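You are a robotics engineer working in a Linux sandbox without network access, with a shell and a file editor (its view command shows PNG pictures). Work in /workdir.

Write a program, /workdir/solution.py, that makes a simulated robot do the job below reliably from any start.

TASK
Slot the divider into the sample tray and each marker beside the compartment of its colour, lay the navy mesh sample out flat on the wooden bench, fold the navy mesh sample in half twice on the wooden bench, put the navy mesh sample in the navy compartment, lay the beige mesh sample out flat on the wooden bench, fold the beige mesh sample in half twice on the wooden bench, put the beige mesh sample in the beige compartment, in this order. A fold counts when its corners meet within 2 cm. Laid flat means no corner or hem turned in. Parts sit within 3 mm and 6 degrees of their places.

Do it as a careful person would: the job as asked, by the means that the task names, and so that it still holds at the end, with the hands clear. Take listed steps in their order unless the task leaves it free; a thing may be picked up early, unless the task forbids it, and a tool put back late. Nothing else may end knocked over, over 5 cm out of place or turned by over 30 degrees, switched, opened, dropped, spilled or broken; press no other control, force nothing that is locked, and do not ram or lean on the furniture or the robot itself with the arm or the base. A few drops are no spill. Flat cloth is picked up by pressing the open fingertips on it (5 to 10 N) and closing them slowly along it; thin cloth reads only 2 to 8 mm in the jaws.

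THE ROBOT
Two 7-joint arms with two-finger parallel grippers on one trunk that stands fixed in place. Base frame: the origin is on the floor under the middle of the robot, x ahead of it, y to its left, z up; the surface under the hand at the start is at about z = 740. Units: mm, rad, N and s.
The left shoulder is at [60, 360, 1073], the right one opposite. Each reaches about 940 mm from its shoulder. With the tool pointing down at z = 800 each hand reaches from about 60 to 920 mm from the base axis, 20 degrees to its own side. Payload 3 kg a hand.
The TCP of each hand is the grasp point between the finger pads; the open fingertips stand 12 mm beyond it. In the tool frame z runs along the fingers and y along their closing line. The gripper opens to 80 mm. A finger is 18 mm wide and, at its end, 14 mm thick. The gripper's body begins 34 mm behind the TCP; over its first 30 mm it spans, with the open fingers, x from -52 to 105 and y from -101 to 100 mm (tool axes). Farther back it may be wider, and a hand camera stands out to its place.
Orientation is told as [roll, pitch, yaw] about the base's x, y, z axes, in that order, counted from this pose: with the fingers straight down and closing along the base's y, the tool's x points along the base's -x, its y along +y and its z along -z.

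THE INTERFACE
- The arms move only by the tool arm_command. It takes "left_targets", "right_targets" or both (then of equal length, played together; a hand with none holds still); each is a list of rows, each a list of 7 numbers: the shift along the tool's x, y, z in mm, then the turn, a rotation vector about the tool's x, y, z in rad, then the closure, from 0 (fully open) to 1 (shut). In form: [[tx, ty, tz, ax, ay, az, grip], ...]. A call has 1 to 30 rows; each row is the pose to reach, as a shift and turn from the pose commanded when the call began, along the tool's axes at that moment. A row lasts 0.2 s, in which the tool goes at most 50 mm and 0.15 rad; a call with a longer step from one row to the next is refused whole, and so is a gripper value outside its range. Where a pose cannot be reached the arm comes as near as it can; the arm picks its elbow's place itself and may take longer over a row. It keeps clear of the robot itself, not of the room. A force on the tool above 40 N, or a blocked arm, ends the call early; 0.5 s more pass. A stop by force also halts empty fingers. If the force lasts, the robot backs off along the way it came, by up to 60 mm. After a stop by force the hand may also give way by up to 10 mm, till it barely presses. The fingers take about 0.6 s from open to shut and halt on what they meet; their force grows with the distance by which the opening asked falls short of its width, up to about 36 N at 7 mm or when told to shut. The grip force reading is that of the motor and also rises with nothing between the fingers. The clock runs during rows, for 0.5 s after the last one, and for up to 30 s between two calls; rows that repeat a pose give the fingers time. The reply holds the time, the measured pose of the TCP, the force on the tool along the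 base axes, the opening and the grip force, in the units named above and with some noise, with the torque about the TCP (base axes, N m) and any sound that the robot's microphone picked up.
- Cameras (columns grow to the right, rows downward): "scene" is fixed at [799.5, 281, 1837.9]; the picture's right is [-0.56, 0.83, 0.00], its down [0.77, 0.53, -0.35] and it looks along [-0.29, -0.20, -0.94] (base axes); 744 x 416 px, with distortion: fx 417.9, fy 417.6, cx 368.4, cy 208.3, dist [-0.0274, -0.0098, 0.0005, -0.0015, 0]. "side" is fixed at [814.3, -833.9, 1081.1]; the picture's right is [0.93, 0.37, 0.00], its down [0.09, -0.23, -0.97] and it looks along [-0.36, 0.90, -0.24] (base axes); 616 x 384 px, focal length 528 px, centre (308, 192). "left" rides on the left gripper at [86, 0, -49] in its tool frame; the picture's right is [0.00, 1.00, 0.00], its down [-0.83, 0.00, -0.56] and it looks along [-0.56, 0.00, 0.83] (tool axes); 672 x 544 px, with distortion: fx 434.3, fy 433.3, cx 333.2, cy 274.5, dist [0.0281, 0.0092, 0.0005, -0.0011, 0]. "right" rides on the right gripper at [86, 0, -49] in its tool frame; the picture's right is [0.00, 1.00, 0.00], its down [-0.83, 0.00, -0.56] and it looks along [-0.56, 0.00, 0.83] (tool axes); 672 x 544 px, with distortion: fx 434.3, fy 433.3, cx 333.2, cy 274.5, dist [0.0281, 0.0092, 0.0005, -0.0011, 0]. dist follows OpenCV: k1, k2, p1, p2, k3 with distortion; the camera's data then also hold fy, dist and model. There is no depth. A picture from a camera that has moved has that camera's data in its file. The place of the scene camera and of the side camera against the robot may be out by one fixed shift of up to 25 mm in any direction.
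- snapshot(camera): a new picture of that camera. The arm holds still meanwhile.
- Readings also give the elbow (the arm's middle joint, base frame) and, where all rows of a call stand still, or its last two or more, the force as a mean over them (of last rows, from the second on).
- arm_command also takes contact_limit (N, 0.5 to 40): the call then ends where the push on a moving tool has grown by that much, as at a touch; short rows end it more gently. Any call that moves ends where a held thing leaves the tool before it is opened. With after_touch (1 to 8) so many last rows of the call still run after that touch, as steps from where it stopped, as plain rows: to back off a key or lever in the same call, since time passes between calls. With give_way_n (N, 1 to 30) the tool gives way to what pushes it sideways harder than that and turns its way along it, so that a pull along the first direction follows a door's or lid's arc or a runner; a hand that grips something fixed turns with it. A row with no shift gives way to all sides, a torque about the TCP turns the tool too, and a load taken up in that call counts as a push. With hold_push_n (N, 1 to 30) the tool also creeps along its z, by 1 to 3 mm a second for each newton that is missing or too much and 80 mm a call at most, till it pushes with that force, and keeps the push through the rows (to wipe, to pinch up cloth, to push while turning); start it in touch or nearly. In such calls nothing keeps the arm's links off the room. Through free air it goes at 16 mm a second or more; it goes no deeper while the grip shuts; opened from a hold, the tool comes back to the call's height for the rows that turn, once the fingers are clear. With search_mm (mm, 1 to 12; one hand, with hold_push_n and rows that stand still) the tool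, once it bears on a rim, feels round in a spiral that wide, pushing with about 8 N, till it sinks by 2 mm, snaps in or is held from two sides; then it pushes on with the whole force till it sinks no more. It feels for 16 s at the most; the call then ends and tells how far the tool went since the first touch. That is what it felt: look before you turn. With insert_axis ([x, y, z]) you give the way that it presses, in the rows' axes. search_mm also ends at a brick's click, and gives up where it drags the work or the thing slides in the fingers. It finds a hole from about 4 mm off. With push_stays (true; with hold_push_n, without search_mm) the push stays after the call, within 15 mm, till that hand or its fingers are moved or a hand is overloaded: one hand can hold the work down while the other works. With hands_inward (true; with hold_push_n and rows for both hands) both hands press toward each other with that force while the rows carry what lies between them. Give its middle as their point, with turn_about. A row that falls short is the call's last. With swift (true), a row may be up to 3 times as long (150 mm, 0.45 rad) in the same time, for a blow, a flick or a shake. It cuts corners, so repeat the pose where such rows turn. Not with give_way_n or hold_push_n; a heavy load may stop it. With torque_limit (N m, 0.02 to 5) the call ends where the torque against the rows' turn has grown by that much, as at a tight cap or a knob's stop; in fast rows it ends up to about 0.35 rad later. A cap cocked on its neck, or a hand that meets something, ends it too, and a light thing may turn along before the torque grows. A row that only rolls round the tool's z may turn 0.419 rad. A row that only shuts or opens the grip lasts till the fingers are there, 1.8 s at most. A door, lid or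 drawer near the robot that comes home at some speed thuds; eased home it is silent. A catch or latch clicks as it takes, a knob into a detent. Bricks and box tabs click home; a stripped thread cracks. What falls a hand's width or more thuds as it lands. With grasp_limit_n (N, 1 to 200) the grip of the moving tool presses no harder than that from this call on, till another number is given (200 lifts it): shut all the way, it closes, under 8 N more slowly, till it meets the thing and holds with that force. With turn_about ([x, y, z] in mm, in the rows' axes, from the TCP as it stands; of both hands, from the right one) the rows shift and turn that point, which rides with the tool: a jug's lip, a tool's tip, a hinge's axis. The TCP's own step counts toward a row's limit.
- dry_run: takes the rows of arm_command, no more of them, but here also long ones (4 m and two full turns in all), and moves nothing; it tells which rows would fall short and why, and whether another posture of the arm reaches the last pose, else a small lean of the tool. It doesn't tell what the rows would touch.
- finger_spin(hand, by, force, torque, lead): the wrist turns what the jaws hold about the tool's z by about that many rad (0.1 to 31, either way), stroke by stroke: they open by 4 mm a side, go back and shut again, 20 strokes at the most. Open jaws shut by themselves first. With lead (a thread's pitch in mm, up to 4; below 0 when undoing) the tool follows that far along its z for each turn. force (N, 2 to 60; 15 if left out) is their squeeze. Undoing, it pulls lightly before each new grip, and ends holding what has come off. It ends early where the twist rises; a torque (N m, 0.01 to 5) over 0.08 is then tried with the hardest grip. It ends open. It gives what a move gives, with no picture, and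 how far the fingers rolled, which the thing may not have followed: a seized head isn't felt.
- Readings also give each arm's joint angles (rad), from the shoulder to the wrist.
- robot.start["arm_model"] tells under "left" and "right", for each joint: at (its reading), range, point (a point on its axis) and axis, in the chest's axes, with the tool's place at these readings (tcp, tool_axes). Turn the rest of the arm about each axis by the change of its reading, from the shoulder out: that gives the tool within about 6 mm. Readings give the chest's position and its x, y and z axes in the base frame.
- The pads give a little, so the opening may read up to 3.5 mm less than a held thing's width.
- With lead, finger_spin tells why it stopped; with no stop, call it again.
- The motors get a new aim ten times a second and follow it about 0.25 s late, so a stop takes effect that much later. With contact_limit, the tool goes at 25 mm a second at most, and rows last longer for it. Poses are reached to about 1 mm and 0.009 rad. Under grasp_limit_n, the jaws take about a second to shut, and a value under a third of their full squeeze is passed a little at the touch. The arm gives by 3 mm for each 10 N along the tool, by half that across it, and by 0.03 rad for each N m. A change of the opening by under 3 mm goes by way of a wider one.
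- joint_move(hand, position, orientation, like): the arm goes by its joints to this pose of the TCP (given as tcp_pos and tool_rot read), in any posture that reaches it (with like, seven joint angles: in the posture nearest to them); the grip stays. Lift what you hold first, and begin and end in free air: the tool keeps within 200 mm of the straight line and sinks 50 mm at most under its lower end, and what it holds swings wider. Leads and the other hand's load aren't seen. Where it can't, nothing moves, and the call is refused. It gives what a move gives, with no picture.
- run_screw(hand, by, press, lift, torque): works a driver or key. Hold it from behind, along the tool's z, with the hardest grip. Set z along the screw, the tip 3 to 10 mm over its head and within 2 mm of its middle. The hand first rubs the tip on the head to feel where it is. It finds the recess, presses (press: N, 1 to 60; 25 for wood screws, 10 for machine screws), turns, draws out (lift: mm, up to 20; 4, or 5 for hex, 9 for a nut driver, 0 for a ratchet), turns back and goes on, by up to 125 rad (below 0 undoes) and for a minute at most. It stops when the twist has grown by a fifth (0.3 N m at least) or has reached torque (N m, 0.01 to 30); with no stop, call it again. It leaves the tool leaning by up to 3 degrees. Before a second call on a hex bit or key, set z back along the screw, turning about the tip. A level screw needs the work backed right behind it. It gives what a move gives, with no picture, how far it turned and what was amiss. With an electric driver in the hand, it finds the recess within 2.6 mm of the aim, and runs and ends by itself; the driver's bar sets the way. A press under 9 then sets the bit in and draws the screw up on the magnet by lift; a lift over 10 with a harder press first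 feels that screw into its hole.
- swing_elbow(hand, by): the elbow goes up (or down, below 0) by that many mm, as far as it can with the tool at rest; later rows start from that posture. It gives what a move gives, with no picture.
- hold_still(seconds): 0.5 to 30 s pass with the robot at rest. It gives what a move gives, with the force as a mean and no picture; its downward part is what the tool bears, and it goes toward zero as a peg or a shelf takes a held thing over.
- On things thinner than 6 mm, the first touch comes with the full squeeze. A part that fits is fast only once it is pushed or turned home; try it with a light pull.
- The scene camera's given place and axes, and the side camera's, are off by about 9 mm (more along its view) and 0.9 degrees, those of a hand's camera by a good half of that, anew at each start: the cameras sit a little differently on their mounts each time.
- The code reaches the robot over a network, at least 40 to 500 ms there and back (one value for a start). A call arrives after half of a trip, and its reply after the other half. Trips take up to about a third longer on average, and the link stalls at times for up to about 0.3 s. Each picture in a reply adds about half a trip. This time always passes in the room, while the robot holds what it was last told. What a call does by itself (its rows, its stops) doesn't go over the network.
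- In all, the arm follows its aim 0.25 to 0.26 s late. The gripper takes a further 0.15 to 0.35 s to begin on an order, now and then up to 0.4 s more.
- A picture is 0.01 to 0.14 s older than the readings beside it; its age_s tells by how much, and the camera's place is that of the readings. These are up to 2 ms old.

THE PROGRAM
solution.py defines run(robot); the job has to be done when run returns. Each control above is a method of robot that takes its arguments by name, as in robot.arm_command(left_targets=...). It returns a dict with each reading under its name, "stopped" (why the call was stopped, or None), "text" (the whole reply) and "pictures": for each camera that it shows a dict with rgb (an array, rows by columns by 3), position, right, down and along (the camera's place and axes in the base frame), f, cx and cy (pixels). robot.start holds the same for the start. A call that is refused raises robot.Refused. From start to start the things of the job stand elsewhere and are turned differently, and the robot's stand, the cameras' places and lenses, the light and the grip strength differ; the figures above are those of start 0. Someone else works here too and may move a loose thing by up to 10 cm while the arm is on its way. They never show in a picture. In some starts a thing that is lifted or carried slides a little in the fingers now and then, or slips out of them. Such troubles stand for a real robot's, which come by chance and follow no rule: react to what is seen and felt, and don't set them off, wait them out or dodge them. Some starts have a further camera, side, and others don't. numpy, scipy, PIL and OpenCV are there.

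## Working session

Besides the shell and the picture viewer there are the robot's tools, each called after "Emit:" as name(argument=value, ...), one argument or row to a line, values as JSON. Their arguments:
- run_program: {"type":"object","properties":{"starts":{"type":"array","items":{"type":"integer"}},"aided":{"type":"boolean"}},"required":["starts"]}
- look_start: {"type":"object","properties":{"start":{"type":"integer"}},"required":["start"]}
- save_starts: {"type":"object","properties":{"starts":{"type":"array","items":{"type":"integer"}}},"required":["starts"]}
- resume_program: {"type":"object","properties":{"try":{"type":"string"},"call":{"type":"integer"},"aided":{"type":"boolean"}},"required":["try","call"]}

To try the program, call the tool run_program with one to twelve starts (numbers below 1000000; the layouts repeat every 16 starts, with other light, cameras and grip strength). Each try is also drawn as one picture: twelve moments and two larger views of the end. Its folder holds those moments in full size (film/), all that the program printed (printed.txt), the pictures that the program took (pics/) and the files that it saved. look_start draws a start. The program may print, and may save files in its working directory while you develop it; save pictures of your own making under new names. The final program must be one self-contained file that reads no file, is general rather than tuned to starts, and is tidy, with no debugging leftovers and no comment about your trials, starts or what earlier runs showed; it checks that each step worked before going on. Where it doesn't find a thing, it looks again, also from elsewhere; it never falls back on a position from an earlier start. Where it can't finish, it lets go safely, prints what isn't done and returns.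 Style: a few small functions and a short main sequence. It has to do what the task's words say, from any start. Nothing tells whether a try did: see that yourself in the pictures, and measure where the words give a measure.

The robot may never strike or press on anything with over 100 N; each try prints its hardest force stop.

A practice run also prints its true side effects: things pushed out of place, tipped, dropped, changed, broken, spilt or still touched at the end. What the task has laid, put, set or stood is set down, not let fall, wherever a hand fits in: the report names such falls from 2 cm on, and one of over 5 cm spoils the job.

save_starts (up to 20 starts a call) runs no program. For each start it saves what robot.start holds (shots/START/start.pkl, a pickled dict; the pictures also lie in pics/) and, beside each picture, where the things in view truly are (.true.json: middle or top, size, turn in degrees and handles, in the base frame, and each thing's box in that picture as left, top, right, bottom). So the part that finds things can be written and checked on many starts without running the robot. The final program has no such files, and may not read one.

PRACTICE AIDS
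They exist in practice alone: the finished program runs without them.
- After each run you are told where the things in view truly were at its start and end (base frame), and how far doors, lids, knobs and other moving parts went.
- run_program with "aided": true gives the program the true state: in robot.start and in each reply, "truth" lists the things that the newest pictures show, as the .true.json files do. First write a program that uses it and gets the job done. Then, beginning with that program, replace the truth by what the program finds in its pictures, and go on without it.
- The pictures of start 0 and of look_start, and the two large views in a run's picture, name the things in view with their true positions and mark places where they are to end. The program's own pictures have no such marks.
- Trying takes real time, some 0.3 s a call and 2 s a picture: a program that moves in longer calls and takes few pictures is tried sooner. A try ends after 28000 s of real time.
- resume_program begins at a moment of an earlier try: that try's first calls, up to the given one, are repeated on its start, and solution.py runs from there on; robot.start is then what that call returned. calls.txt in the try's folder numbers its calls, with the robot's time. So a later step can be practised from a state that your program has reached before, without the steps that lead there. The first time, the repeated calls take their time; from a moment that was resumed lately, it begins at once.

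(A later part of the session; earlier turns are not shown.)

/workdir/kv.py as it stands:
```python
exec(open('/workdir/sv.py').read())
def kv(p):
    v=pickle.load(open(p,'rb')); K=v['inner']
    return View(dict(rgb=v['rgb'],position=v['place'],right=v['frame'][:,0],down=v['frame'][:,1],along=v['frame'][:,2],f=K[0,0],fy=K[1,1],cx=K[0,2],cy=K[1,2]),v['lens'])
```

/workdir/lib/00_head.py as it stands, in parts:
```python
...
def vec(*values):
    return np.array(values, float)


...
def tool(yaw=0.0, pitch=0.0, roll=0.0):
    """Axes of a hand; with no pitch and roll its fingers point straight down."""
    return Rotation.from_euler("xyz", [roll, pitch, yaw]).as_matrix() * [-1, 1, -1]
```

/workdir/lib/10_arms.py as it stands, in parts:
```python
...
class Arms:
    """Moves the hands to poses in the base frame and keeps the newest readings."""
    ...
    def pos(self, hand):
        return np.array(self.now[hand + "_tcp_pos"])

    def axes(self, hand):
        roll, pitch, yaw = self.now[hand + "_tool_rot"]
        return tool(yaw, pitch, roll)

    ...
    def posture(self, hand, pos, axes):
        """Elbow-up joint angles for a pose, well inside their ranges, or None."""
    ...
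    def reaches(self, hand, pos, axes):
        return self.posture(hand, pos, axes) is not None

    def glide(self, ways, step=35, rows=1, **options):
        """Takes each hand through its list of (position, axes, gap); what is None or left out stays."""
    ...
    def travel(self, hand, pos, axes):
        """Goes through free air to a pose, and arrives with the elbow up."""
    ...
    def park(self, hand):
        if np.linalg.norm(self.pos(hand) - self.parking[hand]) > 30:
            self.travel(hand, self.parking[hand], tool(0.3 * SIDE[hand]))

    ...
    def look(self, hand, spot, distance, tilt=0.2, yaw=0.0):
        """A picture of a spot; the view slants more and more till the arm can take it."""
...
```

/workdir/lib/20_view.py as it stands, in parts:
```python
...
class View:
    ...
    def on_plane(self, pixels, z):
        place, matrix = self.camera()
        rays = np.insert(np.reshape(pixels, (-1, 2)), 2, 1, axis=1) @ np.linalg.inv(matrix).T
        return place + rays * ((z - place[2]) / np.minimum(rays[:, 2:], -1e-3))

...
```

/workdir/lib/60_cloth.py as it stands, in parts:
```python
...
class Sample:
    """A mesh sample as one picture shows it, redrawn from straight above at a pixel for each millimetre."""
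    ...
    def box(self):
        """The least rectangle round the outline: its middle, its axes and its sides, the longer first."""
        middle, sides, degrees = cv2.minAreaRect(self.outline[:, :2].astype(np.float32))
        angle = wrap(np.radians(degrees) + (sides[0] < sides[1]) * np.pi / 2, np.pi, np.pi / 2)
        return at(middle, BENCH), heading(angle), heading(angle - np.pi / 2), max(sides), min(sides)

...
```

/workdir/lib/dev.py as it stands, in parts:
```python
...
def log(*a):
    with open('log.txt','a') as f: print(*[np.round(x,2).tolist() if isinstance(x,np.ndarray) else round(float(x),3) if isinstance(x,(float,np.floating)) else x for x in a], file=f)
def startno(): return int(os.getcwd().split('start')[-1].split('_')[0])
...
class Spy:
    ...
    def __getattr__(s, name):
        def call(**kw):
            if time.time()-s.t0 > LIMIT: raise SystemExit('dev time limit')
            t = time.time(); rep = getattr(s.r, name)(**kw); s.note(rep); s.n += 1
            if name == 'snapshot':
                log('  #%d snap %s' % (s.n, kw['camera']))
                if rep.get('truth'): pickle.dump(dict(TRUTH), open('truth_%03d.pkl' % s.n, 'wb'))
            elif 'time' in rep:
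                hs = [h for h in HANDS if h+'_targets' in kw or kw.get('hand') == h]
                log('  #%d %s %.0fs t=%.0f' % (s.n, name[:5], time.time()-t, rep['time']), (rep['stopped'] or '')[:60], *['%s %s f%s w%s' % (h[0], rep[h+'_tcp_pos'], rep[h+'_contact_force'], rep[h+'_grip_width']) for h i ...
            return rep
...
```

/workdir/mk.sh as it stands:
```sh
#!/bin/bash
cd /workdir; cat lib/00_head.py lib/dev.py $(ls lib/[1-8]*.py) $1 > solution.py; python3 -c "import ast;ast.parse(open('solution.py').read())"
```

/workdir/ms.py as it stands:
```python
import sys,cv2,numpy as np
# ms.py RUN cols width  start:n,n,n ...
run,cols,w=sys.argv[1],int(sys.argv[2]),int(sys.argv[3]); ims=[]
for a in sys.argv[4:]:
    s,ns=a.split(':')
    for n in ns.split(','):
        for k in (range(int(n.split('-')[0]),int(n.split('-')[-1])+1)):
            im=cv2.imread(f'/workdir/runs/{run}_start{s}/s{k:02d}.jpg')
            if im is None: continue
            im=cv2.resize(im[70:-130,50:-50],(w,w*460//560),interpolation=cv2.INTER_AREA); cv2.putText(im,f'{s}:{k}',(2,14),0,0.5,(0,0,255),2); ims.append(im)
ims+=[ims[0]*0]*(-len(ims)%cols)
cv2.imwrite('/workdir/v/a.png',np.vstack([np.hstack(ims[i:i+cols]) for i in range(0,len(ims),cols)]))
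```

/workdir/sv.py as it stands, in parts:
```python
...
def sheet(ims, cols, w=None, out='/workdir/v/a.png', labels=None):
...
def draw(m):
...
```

View /workdir/v/a.png

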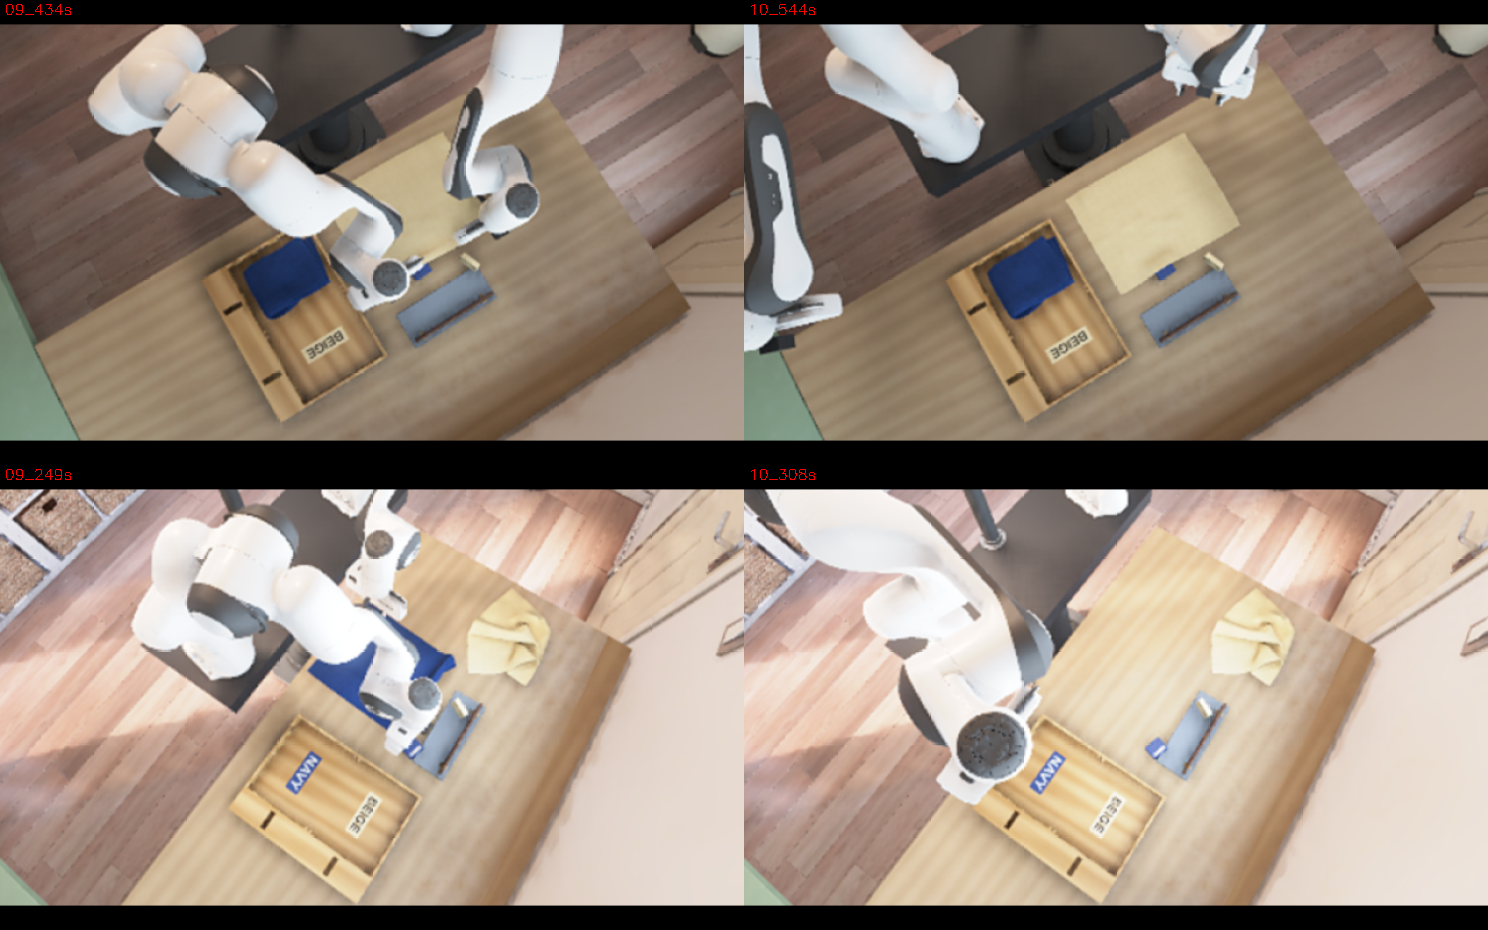

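```bash
cd /workdir && grep -A14 "pinched \[25.9" runs/031_start7/log.txt | cut -c1-150 | tail -9; grep -B12 "pinched \[25.9" runs/031_start7/log.txt | cut -c1-150 | head -7; sed -i "s/(rep\['stopped'\] or '')\[:60\]/(rep['stopped'] or '')[:160]/" lib/dev.py
cat > exp/p2.py <<'E'
def run(robot):
    robot = Spy(robot); a = Arms(robot); n = startno()
    J = lambda h: np.round(a.now[h+'_joint angles'],2).tolist()
    if n == 2:
        for x in (320, 340, 360, 380):
            for y in (195, 280):
                a.park('left'); ok = a.travel('left', vec(x,y,920), tool(0.03)); p = a.posture('left', vec(x,y,920), tool(0.03))
                log('T', x, y, ok, J('left'), p)
        for y in (360, 200, 50, -100):
          for x in (280, 300, 330, 360):
            o = []
            a.travel('left', vec(450,y,1100), tool())
            for z in (1130, 1060, 1000, 920, 850, 760):
                f = a.axes('left'); r = robot.dry_run(left_targets=[[*(f.T@(vec(x,y,z)-a.pos('left'))).tolist(),0,0,0,0]])
                o.append(r['text'][:400] if (x,y,z) in ((280,360,1060),(360,50,1000)) else ('short' in r['text'].lower(), a.reaches('left', vec(x,y,z), tool())))
            log('D', x, y, o)
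    else:
        a.park('right'); a.look('left', vec(520,0,740), 490, 0.12)
        for h,y in (('left',157),('right',-141)):
            log('T', a.travel(h, vec(393,y,920), tool(0.02)), J(h), a.now[h+'_elbow'])
        a.glide({h:[(vec(393,y,800),)] for h,y in (('left',157),('right',-141))}); log(J('left'), J('right'))
        a.glide({h:[(vec(393,y,800),)] for h,y in (('left',138),('right',-122))}); log(J('left'), J('right'))
        robot.snapshot(camera='scene')
        a.glide({h:[(vec(393,y,1000),)] for h,y in (('left',138),('right',-122))})
        a.glide({h:[(vec(324,y,1130),)] for h,y in (('left',50),('right',-355))}); log(J('left'), J('right'))
        a.glide({h:[(vec(x,y,z),) for x,z in ((283,1130),(273,1060),(353,980),(493,850))] for h,y in (('left',45),('right',-350))}, step=32); log(J('left'), J('right')); log(a.now['text'][:700])
E
./mk.sh exp/p2.py
```

```text
FAIL1
  #271 joint 8s t=493  r [399.7, -690.2, 1120.0] f[-0.4, 0.6, -0.1] w80.0
  #272 joint 4s t=496  l [556.3, 0.4, 1150.9] f[0.1, 0.0, 0.2] w80.0
  #273 hold_ 1s t=497 
  #274 snap left
  #275 arm_c 2s t=499  l [528.1, -14.0, 1151.1] f[-0.4, -0.2, 0.3] w80.0
  #276 snap left
  #277 arm_c 2s t=501  l [531.4, 83.9, 1152.3] f[0.2, -0.7, -0.1] w80.0
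  #278 snap left
  #256 joint 3s t=450  l [435.5, 440.3, 1120.5] f[0.5, -0.5, 0.6] w79.8
  #257 joint 6s t=455  l [395.0, 158.1, 919.8] f[1.0, 0.2, -1.2] w79.8
  #258 joint 7s t=461  r [388.8, -140.8, 920.0] f[0.4, 0.9, -0.3] w80.0
  #259 arm_c 3s t=463  l [394.9, 158.7, 871.0] f[0.3, -0.7, 0.4] w79.8 r [388.7, -139.9, 869.5] f[-0.1, 0.5, -0.5] w80.0
  #260 snap left
still left [[1.0, -0.0]]
  #261 snap right
```

Emit:
run_program(
  starts=[2,7],
)

```text
start 2: the program ran to its end; ended at 76 s after 124 calls; force stops 0; side effects: none; picture: runs/032_start2/film.png
truly, at the start (base frame, mm): tray divider middle [770.0, 3.0, 767.0], turned -87.0 degrees; navy marker middle [647.0, -62.0, 761.0], turned 11.0 degrees; beige marker middle [587.0, 71.0, 761.0], turned -93.0 degrees; navy mesh sample middle [406.0, 357.0, 756.0]; wooden bench top [673.0, -210.0, 740.0], turned -90.0 degrees; navy compartment top [453.0, -319.0, 746.0], turned -90.0 degrees; beige mesh sample middle [731.0, 338.0, 757.0]; beige compartment top [653.0, -319.0, 746.0], turned -90.0 degrees; sample tray middle [553.0, -350.0, 755.0], turned -90.0 degrees; divider rest middle [740.0, 1.0, 749.0], turned -87.0 degrees
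truly, at the end (base frame, mm): tray divider middle [770.0, 3.0, 767.0], turned -87.0 degrees; navy marker middle [647.0, -62.0, 761.0], turned 11.0 degrees; beige marker middle [587.0, 71.0, 761.0], turned -93.0 degrees; navy mesh sample middle [406.0, 357.0, 756.0]; wooden bench top [673.0, -210.0, 740.0], turned -90.0 degrees; navy compartment top [453.0, -319.0, 746.0], turned -90.0 degrees; beige mesh sample middle [731.0, 338.0, 757.0]; beige compartment top [653.0, -319.0, 746.0], turned -90.0 degrees; sample tray middle [553.0, -350.0, 755.0], turned -90.0 degrees; divider rest middle [740.0, 1.0, 749.0], turned -87.0 degrees

start 7: the program ran to its end; ended at 29 s after 12 calls; force stops 0; side effects: none; picture: runs/032_start7/film.png
truly, at the start (base frame, mm): tray divider middle [813.0, -50.0, 767.0], turned -90.0 degrees; navy marker middle [665.0, -65.0, 761.0], turned -81.0 degrees; beige marker middle [718.0, 60.0, 767.0], turned 13.0 degrees; navy mesh sample middle [456.0, 307.0, 756.0]; wooden bench top [723.0, -260.0, 740.0], turned -90.0 degrees; navy compartment top [503.0, -369.0, 746.0], turned -90.0 degrees; beige mesh sample middle [761.0, 333.0, 756.0]; beige compartment top [703.0, -369.0, 746.0], turned -90.0 degrees; sample tray middle [603.0, -400.0, 755.0], turned -90.0 degrees; divider rest middle [783.0, -50.0, 749.0], turned -90.0 degrees
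truly, at the end (base frame, mm): tray divider middle [813.0, -50.0, 767.0], turned -90.0 degrees; navy marker middle [665.0, -65.0, 761.0], turned -81.0 degrees; beige marker middle [718.0, 60.0, 767.0], turned 13.0 degrees; navy mesh sample middle [456.0, 307.0, 756.0]; wooden bench top [723.0, -260.0, 740.0], turned -90.0 degrees; navy compartment top [503.0, -369.0, 746.0], turned -90.0 degrees; beige mesh sample middle [761.0, 333.0, 756.0]; beige compartment top [703.0, -369.0, 746.0], turned -90.0 degrees; sample tray middle [603.0, -400.0, 755.0], turned -90.0 degrees; divider rest middle [783.0, -50.0, 749.0], turned -90.0 degrees
```

```bash
cd /workdir && grep -v "^  #" runs/032_start2/log.txt | sed 's/np.True_/T/g;s/np.False_/F/g;s/True/T/g;s/False/F/g' | cut -c1-520; cut -c1-250 runs/032_start7/log.txt | tail -32
```

```text
T 320 195 T [1.73, -1.47, -1.35, 2.87, -1.34, 1.54, 1.5] [1.73, -1.48, -1.35, 2.87, -1.34, 1.54, 1.49]
T 320 280 F [-0.75, -0.26, -0.02, 2.22, -0.01, 1.17, -0.46] None
T 340 195 T [1.48, -0.74, -1.12, 2.88, -0.9, 0.89, 1.2] [1.52, -0.81, -1.17, 2.87, -0.97, 0.95, 1.24]
T 340 280 F [-0.74, -0.26, -0.02, 2.23, -0.01, 1.17, -0.46] None
T 360 195 T [1.13, -0.44, -0.73, 2.87, -0.48, 0.66, 0.87] [1.19, -0.45, -0.79, 2.87, -0.52, 0.68, 0.9]
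T 360 280 T [1.41, -1.38, -1.34, 2.87, -1.3, 1.44, 1.17] [1.4, -1.33, -1.33, 2.87, -1.27, 1.4, 1.16]
T 380 195 T [0.46, -0.29, 0.02, 2.84, 0.01, 0.6, 0.5] [0.48, -0.29, -0.0, 2.84, -0.0, 0.59, 0.51]
T 380 280 T [1.22, -0.75, -1.15, 2.86, -0.93, 0.9, 0.93] [1.18, -0.7, -1.1, 2.87, -0.86, 0.85, 0.88]
D 280 360 [(F, T), 'every row is in reach', (F, F), (T, F), (T, F), (F, T)]
D 300 360 [(F, T), (F, T), (F, F), (T, F), (T, F), (F, T)]
D 330 360 [(F, T), (F, T), (F, F), (F, F), (F, F), (F, T)]
D 360 360 [(F, T), (F, T), (F, T), (F, F), (F, F), (F, T)]
D 280 200 [(F, T), (F, T), (F, T), (F, F), (F, F), (F, T)]
D 300 200 [(F, T), (F, T), (F, T), (F, F), (F, F), (F, T)]
D 330 200 [(F, T), (F, T), (F, T), (F, T), (F, T), (F, T)]
D 360 200 [(F, T), (F, T), (F, T), (F, T), (F, T), (F, T)]
D 280 50 [(F, T), (F, T), (F, T), (F, T), (F, T), (F, T)]
D 300 50 [(F, T), (F, T), (F, T), (F, T), (F, T), (F, T)]
D 330 50 [(F, T), (F, T), (F, T), (F, T), (F, T), (F, T)]
D 360 50 [(F, T), (F, T), 'every row is in reach', (F, T), (F, T), (F, T)]
D 280 -100 [(F, T), (F, T), (F, T), (F, T), (F, T), (F, T)]
D 300 -100 [(F, T), (F, T), (F, T), (F, T), (F, T), (F, T)]
D 330 -100 [(F, T), (F, T), (F, T), (F, T), (F, T), (F, T)]
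D 360 -100 [(F, T), (F, T), (F, T), (F, T), (F, T), (F, T)]
T True [2.38, 0.88, -1.74, 2.66, 1.07, 1.04, -0.19] [-52.4, 138.4, 1284.7]
  #6 joint 7s t=16  r [392.4, -141.3, 920.2] f[-0.5, 0.0, 0.0] w80.0
T True [2.37, 0.91, -1.72, 2.63, 1.09, 1.08, -0.2] [-58.5, -133.9, 1275.6]
  #7 arm_c 4s t=18  l [391.1, 157.4, 799.4] f[-0.9, 0.6, -0.8] w80.1 r [393.4, -141.8, 797.2] f[0.2, 0.2, -0.2] w80.0
[1.66, 0.39, -0.91, 2.67, 0.96, 0.38, -0.12] [2.07, 0.91, -1.25, 2.58, 1.42, 0.86, -0.36]
  #8 arm_c 3s t=20  l [393.0, 137.7, 800.2] f[0.6, -0.6, 0.3] w80.1 r [393.5, -122.2, 801.7] f[-0.4, 0.2, -0.7] w80.0
[1.16, 0.25, -0.47, 2.69, 0.46, 0.25, 0.27] [2.09, 0.92, -1.25, 2.55, 1.4, 0.87, -0.3]
  #9 snap scene
  #10 arm_c 3s t=22  l [394.5, 138.8, 999.8] f[-0.8, -0.5, -0.4] w80.1 r [391.6, -121.5, 1000.9] f[-0.9, -0.1, 0.1] w80.0
  #11 arm_c 3s t=25  l [324.2, 51.1, 1132.0] f[0.0, -0.7, -0.2] w80.1 r [324.6, -354.8, 1129.1] f[-0.4, -0.2, -0.3] w80.0
[1.3, -0.51, -0.37, 2.39, -0.19, 1.24, 1.05] [2.32, 1.2, -2.58, 2.68, 0.52, 1.6, -0.6]
  #12 arm_c 6s t=29  l [492.3, 42.7, 849.5] f[-0.2, 0.4, 0.9] w80.1 r [493.7, -349.5, 851.9] f[0.4, -0.5, 1.0] w80.0
[1.16, 0.38, -0.5, 2.26, 0.34, 0.56, 0.41] [1.51, 0.74, -1.36, 2.52, 1.13, 0.82, -0.76]
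time: 29.2
left_tcp_pos: [492.3, 42.7, 849.5]
left_tool_rot: [0.0, 0.0, 0.019]
left_contact_force: [-0.2, 0.4, 0.9]
left_torque: [-0.01, 0.01, 0.03]
left_grip_width: 80.1
left_gripper_force: 0.0
left_joint angles: [1.155, 0.384, -0.501, 2.262, 0.342, 0.565, 0.414]
left_elbow: [169.2, 205.7, 1338.4]
right_tcp_pos: [493.7, -349.5, 851.9]
right_tool_rot: [-0.002, 0.0, 0.021]
right_contact_force: [0.4, -0.5, 1.0]
right_torque: [0.02, 0.02, 0.01]
right_grip_width: 80.0
right_gripper_force: 0.3
right_joint angles: [1.513, 0.742, -1.363, 2.524, 1.127, 0.82, -0.761]
right_elbow: [154.9, -142.3, 1293.0]
left joints allow a turn about the tool's z of: [5.061, -2.094]
right joints allow a turn about th
```

```bash
cd /workdir
cat > t0.py <<'E'
exec(open('kv.py').read()); import re
ims=[];L=[]
for s,c in ((1,'navy'),(3,'navy'),(7,'navy'),(8,'navy'),(9,'navy'),(9,'beige'),(10,'navy'),(11,'navy')):
    V=[kv(f'runs/031_start{s}/{c}_strip_{k}.pkl') for k in range(3)]
    ctr=V[0].on_plane(V[0].inner[:2,2]-[0,55],746)[0]
    m=Sample(V,c,ctr,230,746); h=m.height
    g=np.clip((h-738)/26,0,1); hm=cv2.applyColorMap((g*255).astype(np.uint8),cv2.COLORMAP_TURBO)[...,::-1]
    ims+= [draw(m)[130:330],hm[130:330]]; L+=[f'{s}{c} '+re.findall(r'P (\S+ \d)',open(f'runs/031_start{s}/log.txt').read())[0],'']
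sheet(ims,4,None,labels=L)
E
time python t0.py
```

```text
real	0m5.993s
user	0m8.499s
sys	0m0.731s
```

View /workdir/v/a.png

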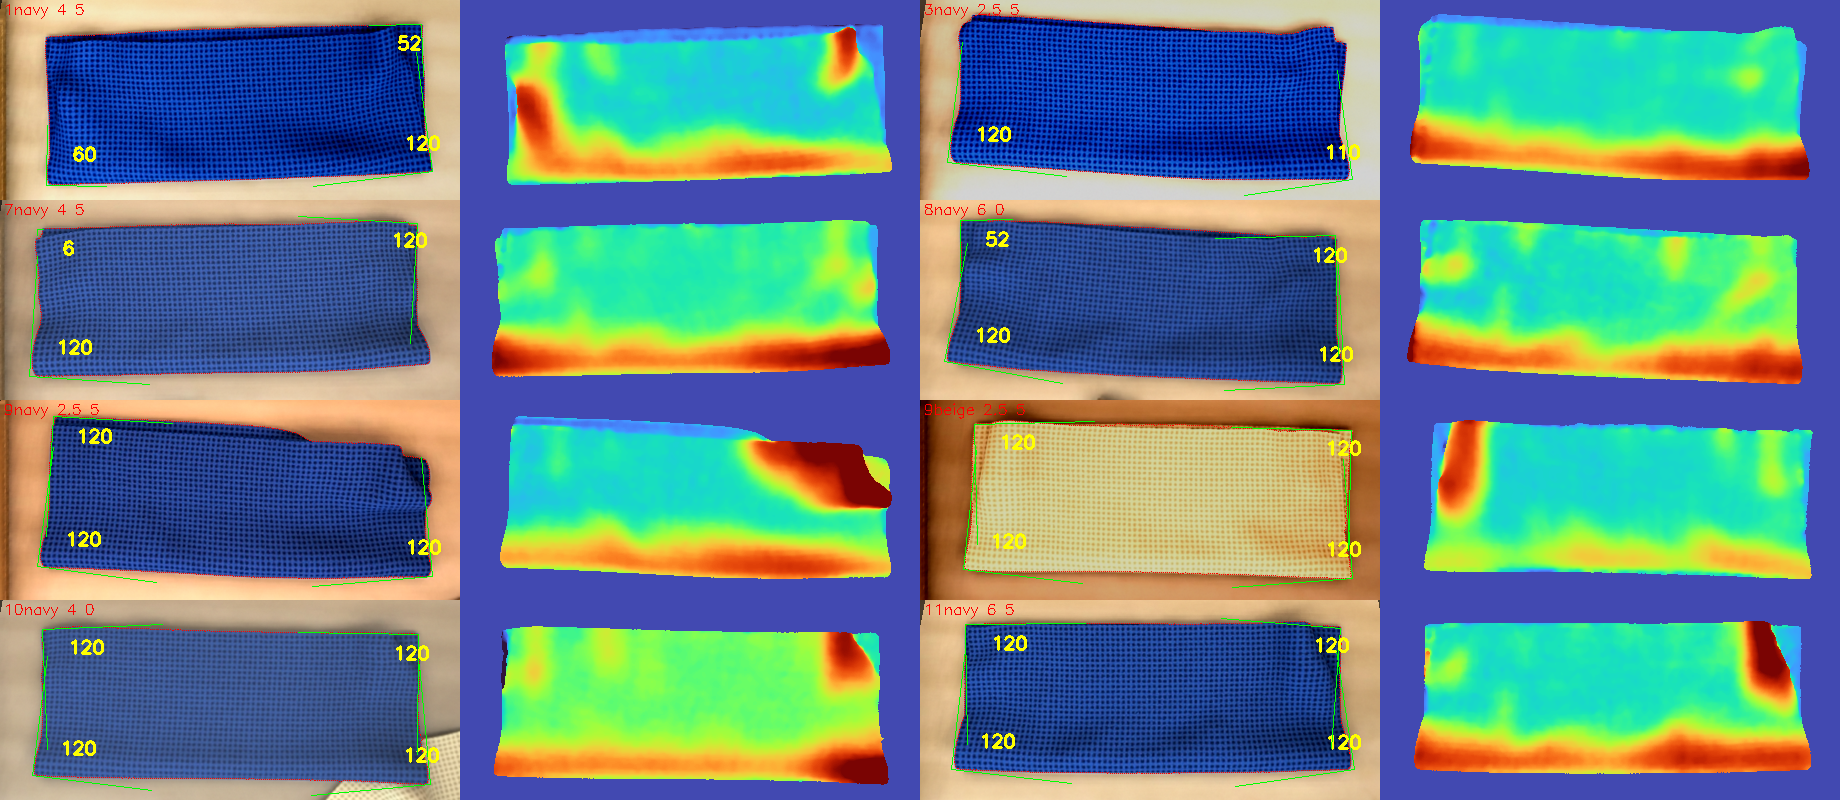

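```bash
cd /workdir && cat > t0.py <<'E'
exec(open('kv.py').read()); import re, os
ims=[];L=[]
def hm(m,lo,span): return cv2.applyColorMap((np.clip((m.height-lo)/span,0,1)*255).astype(np.uint8),cv2.COLORMAP_TURBO)[...,::-1]
def gam(v): r=v.rgb; return 255*(r/255)**(0.6 if np.median(r[150:350,250:420])<110 else 1.3)
for s,c in ((1,'navy'),(3,'navy'),(7,'navy'),(8,'navy'),(9,'navy'),(10,'navy'),(11,'navy')):
  for t in ('stack','tray'):
    V=[kv(f'runs/031_start{s}/{c}_{t}_{k}.pkl') for k in range(3)]
    ctr=V[0].on_plane(V[0].inner[:2,2]-[0,55],752)[0]
    m=Sample(V,c,ctr,140,752)
    ims+= [hm(m,738,50)[35:245],cv2.resize(gam(kv(f'runs/031_start{s}/{c}_{t}_corner.pkl'))[90:390,130:530],(280,210),interpolation=cv2.INTER_AREA)]; L+=[f'{s}{c} {t}','']
    if t=='tray': ims+=[cv2.resize(gam(V[0])[:430,50:623],(280,210),interpolation=cv2.INTER_AREA)]; L+=['']
sheet(ims,5,None,labels=L)
E
time python t0.py
```

```text
Traceback (most recent call last):
  File "/workdir/t0.py", line 10, in <module>
    ims+= [hm(m,738,50)[35:245],cv2.resize(gam(kv(f'runs/031_start{s}/{c}_{t}_corner.pkl'))[90:390,130:530],(280,210),interpolation=cv2.INTER_AREA)]; L+=[f'{s}{c} {t}','']
                                               ~~^^^^^^^^^^^^^^^^^^^^^^^^^^^^^^^^^^^^^^^^^
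  File "<string>", line 3, in kv
FileNotFoundError: [Errno 2] No such file or directory: 'runs/031_start3/navy_tray_corner.pkl'

real	0m2.372s
user	0m3.072s
sys	0m0.136s
```

View /workdir/v/a.png

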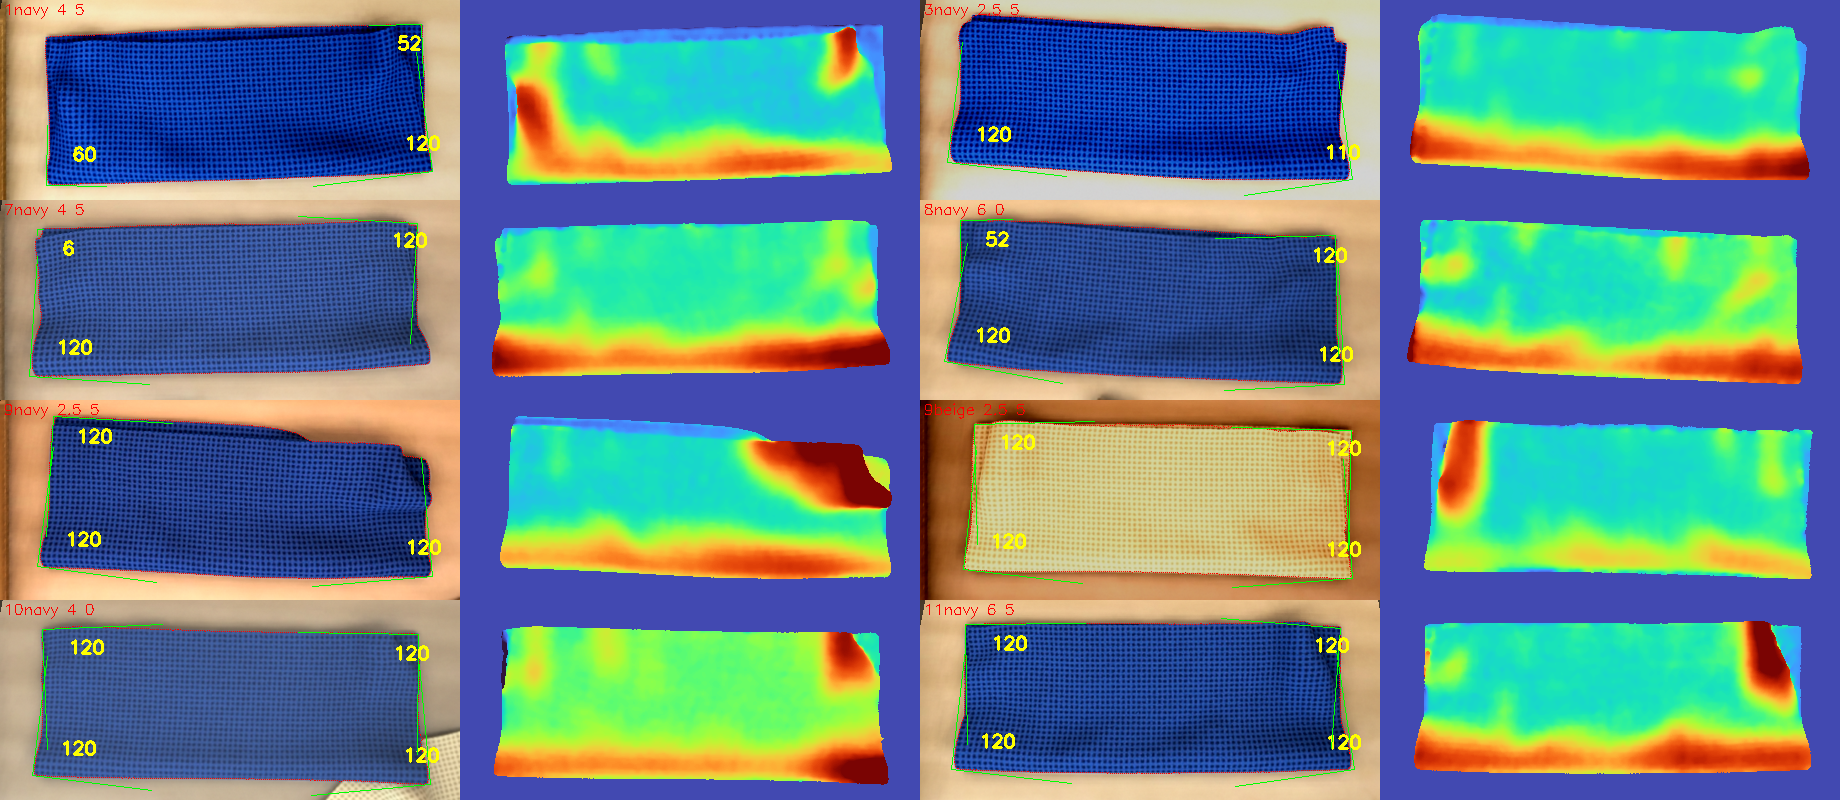

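```bash
cd /workdir && rm -f v/a.png && cat >> kv.py <<'E'
import re, os
def hm(m,lo,span): return cv2.applyColorMap((np.clip((m.height-lo)/span,0,1)*255).astype(np.uint8),cv2.COLORMAP_TURBO)[...,::-1]
def gam(v): r=v.rgb; return 255*(r/255)**(0.6 if np.median(r[150:350,250:420])<110 else 1.3)
def crop(p,box=(90,390,130,530),size=(280,210)):
    if not os.path.exists(p): return np.zeros((size[1],size[0],3))
    return cv2.resize(gam(kv(p))[box[0]:box[1],box[2]:box[3]],size,interpolation=cv2.INTER_AREA)
def smp(pre,c,reach,z):
    V=[kv(f'{pre}_{k}.pkl') for k in range(3)]
    return Sample(V,c,V[0].on_plane(V[0].inner[:2,2]-[0,55],z)[0],reach,z)
E
cat > t0.py <<'E'
exec(open('kv.py').read())
ims=[];L=[]
for s,c in ((1,'navy'),(3,'navy'),(7,'navy'),(8,'navy'),(9,'navy'),(10,'navy'),(11,'navy')):
  for t in ('stack','tray'):
    p=f'runs/031_start{s}/{c}_{t}'; m=smp(p,c,140,752)
    ims+= [hm(m,738,50)[35:245],crop(p+'_corner.pkl')]; L+=[f'{s}{c} {t}','']
    if t=='tray': ims+=[crop(p+'_0.pkl',(0,430,50,623))]; L+=['']
sheet(ims,5,None,labels=L)
E
python t0.py
```

```text
(no output)
```

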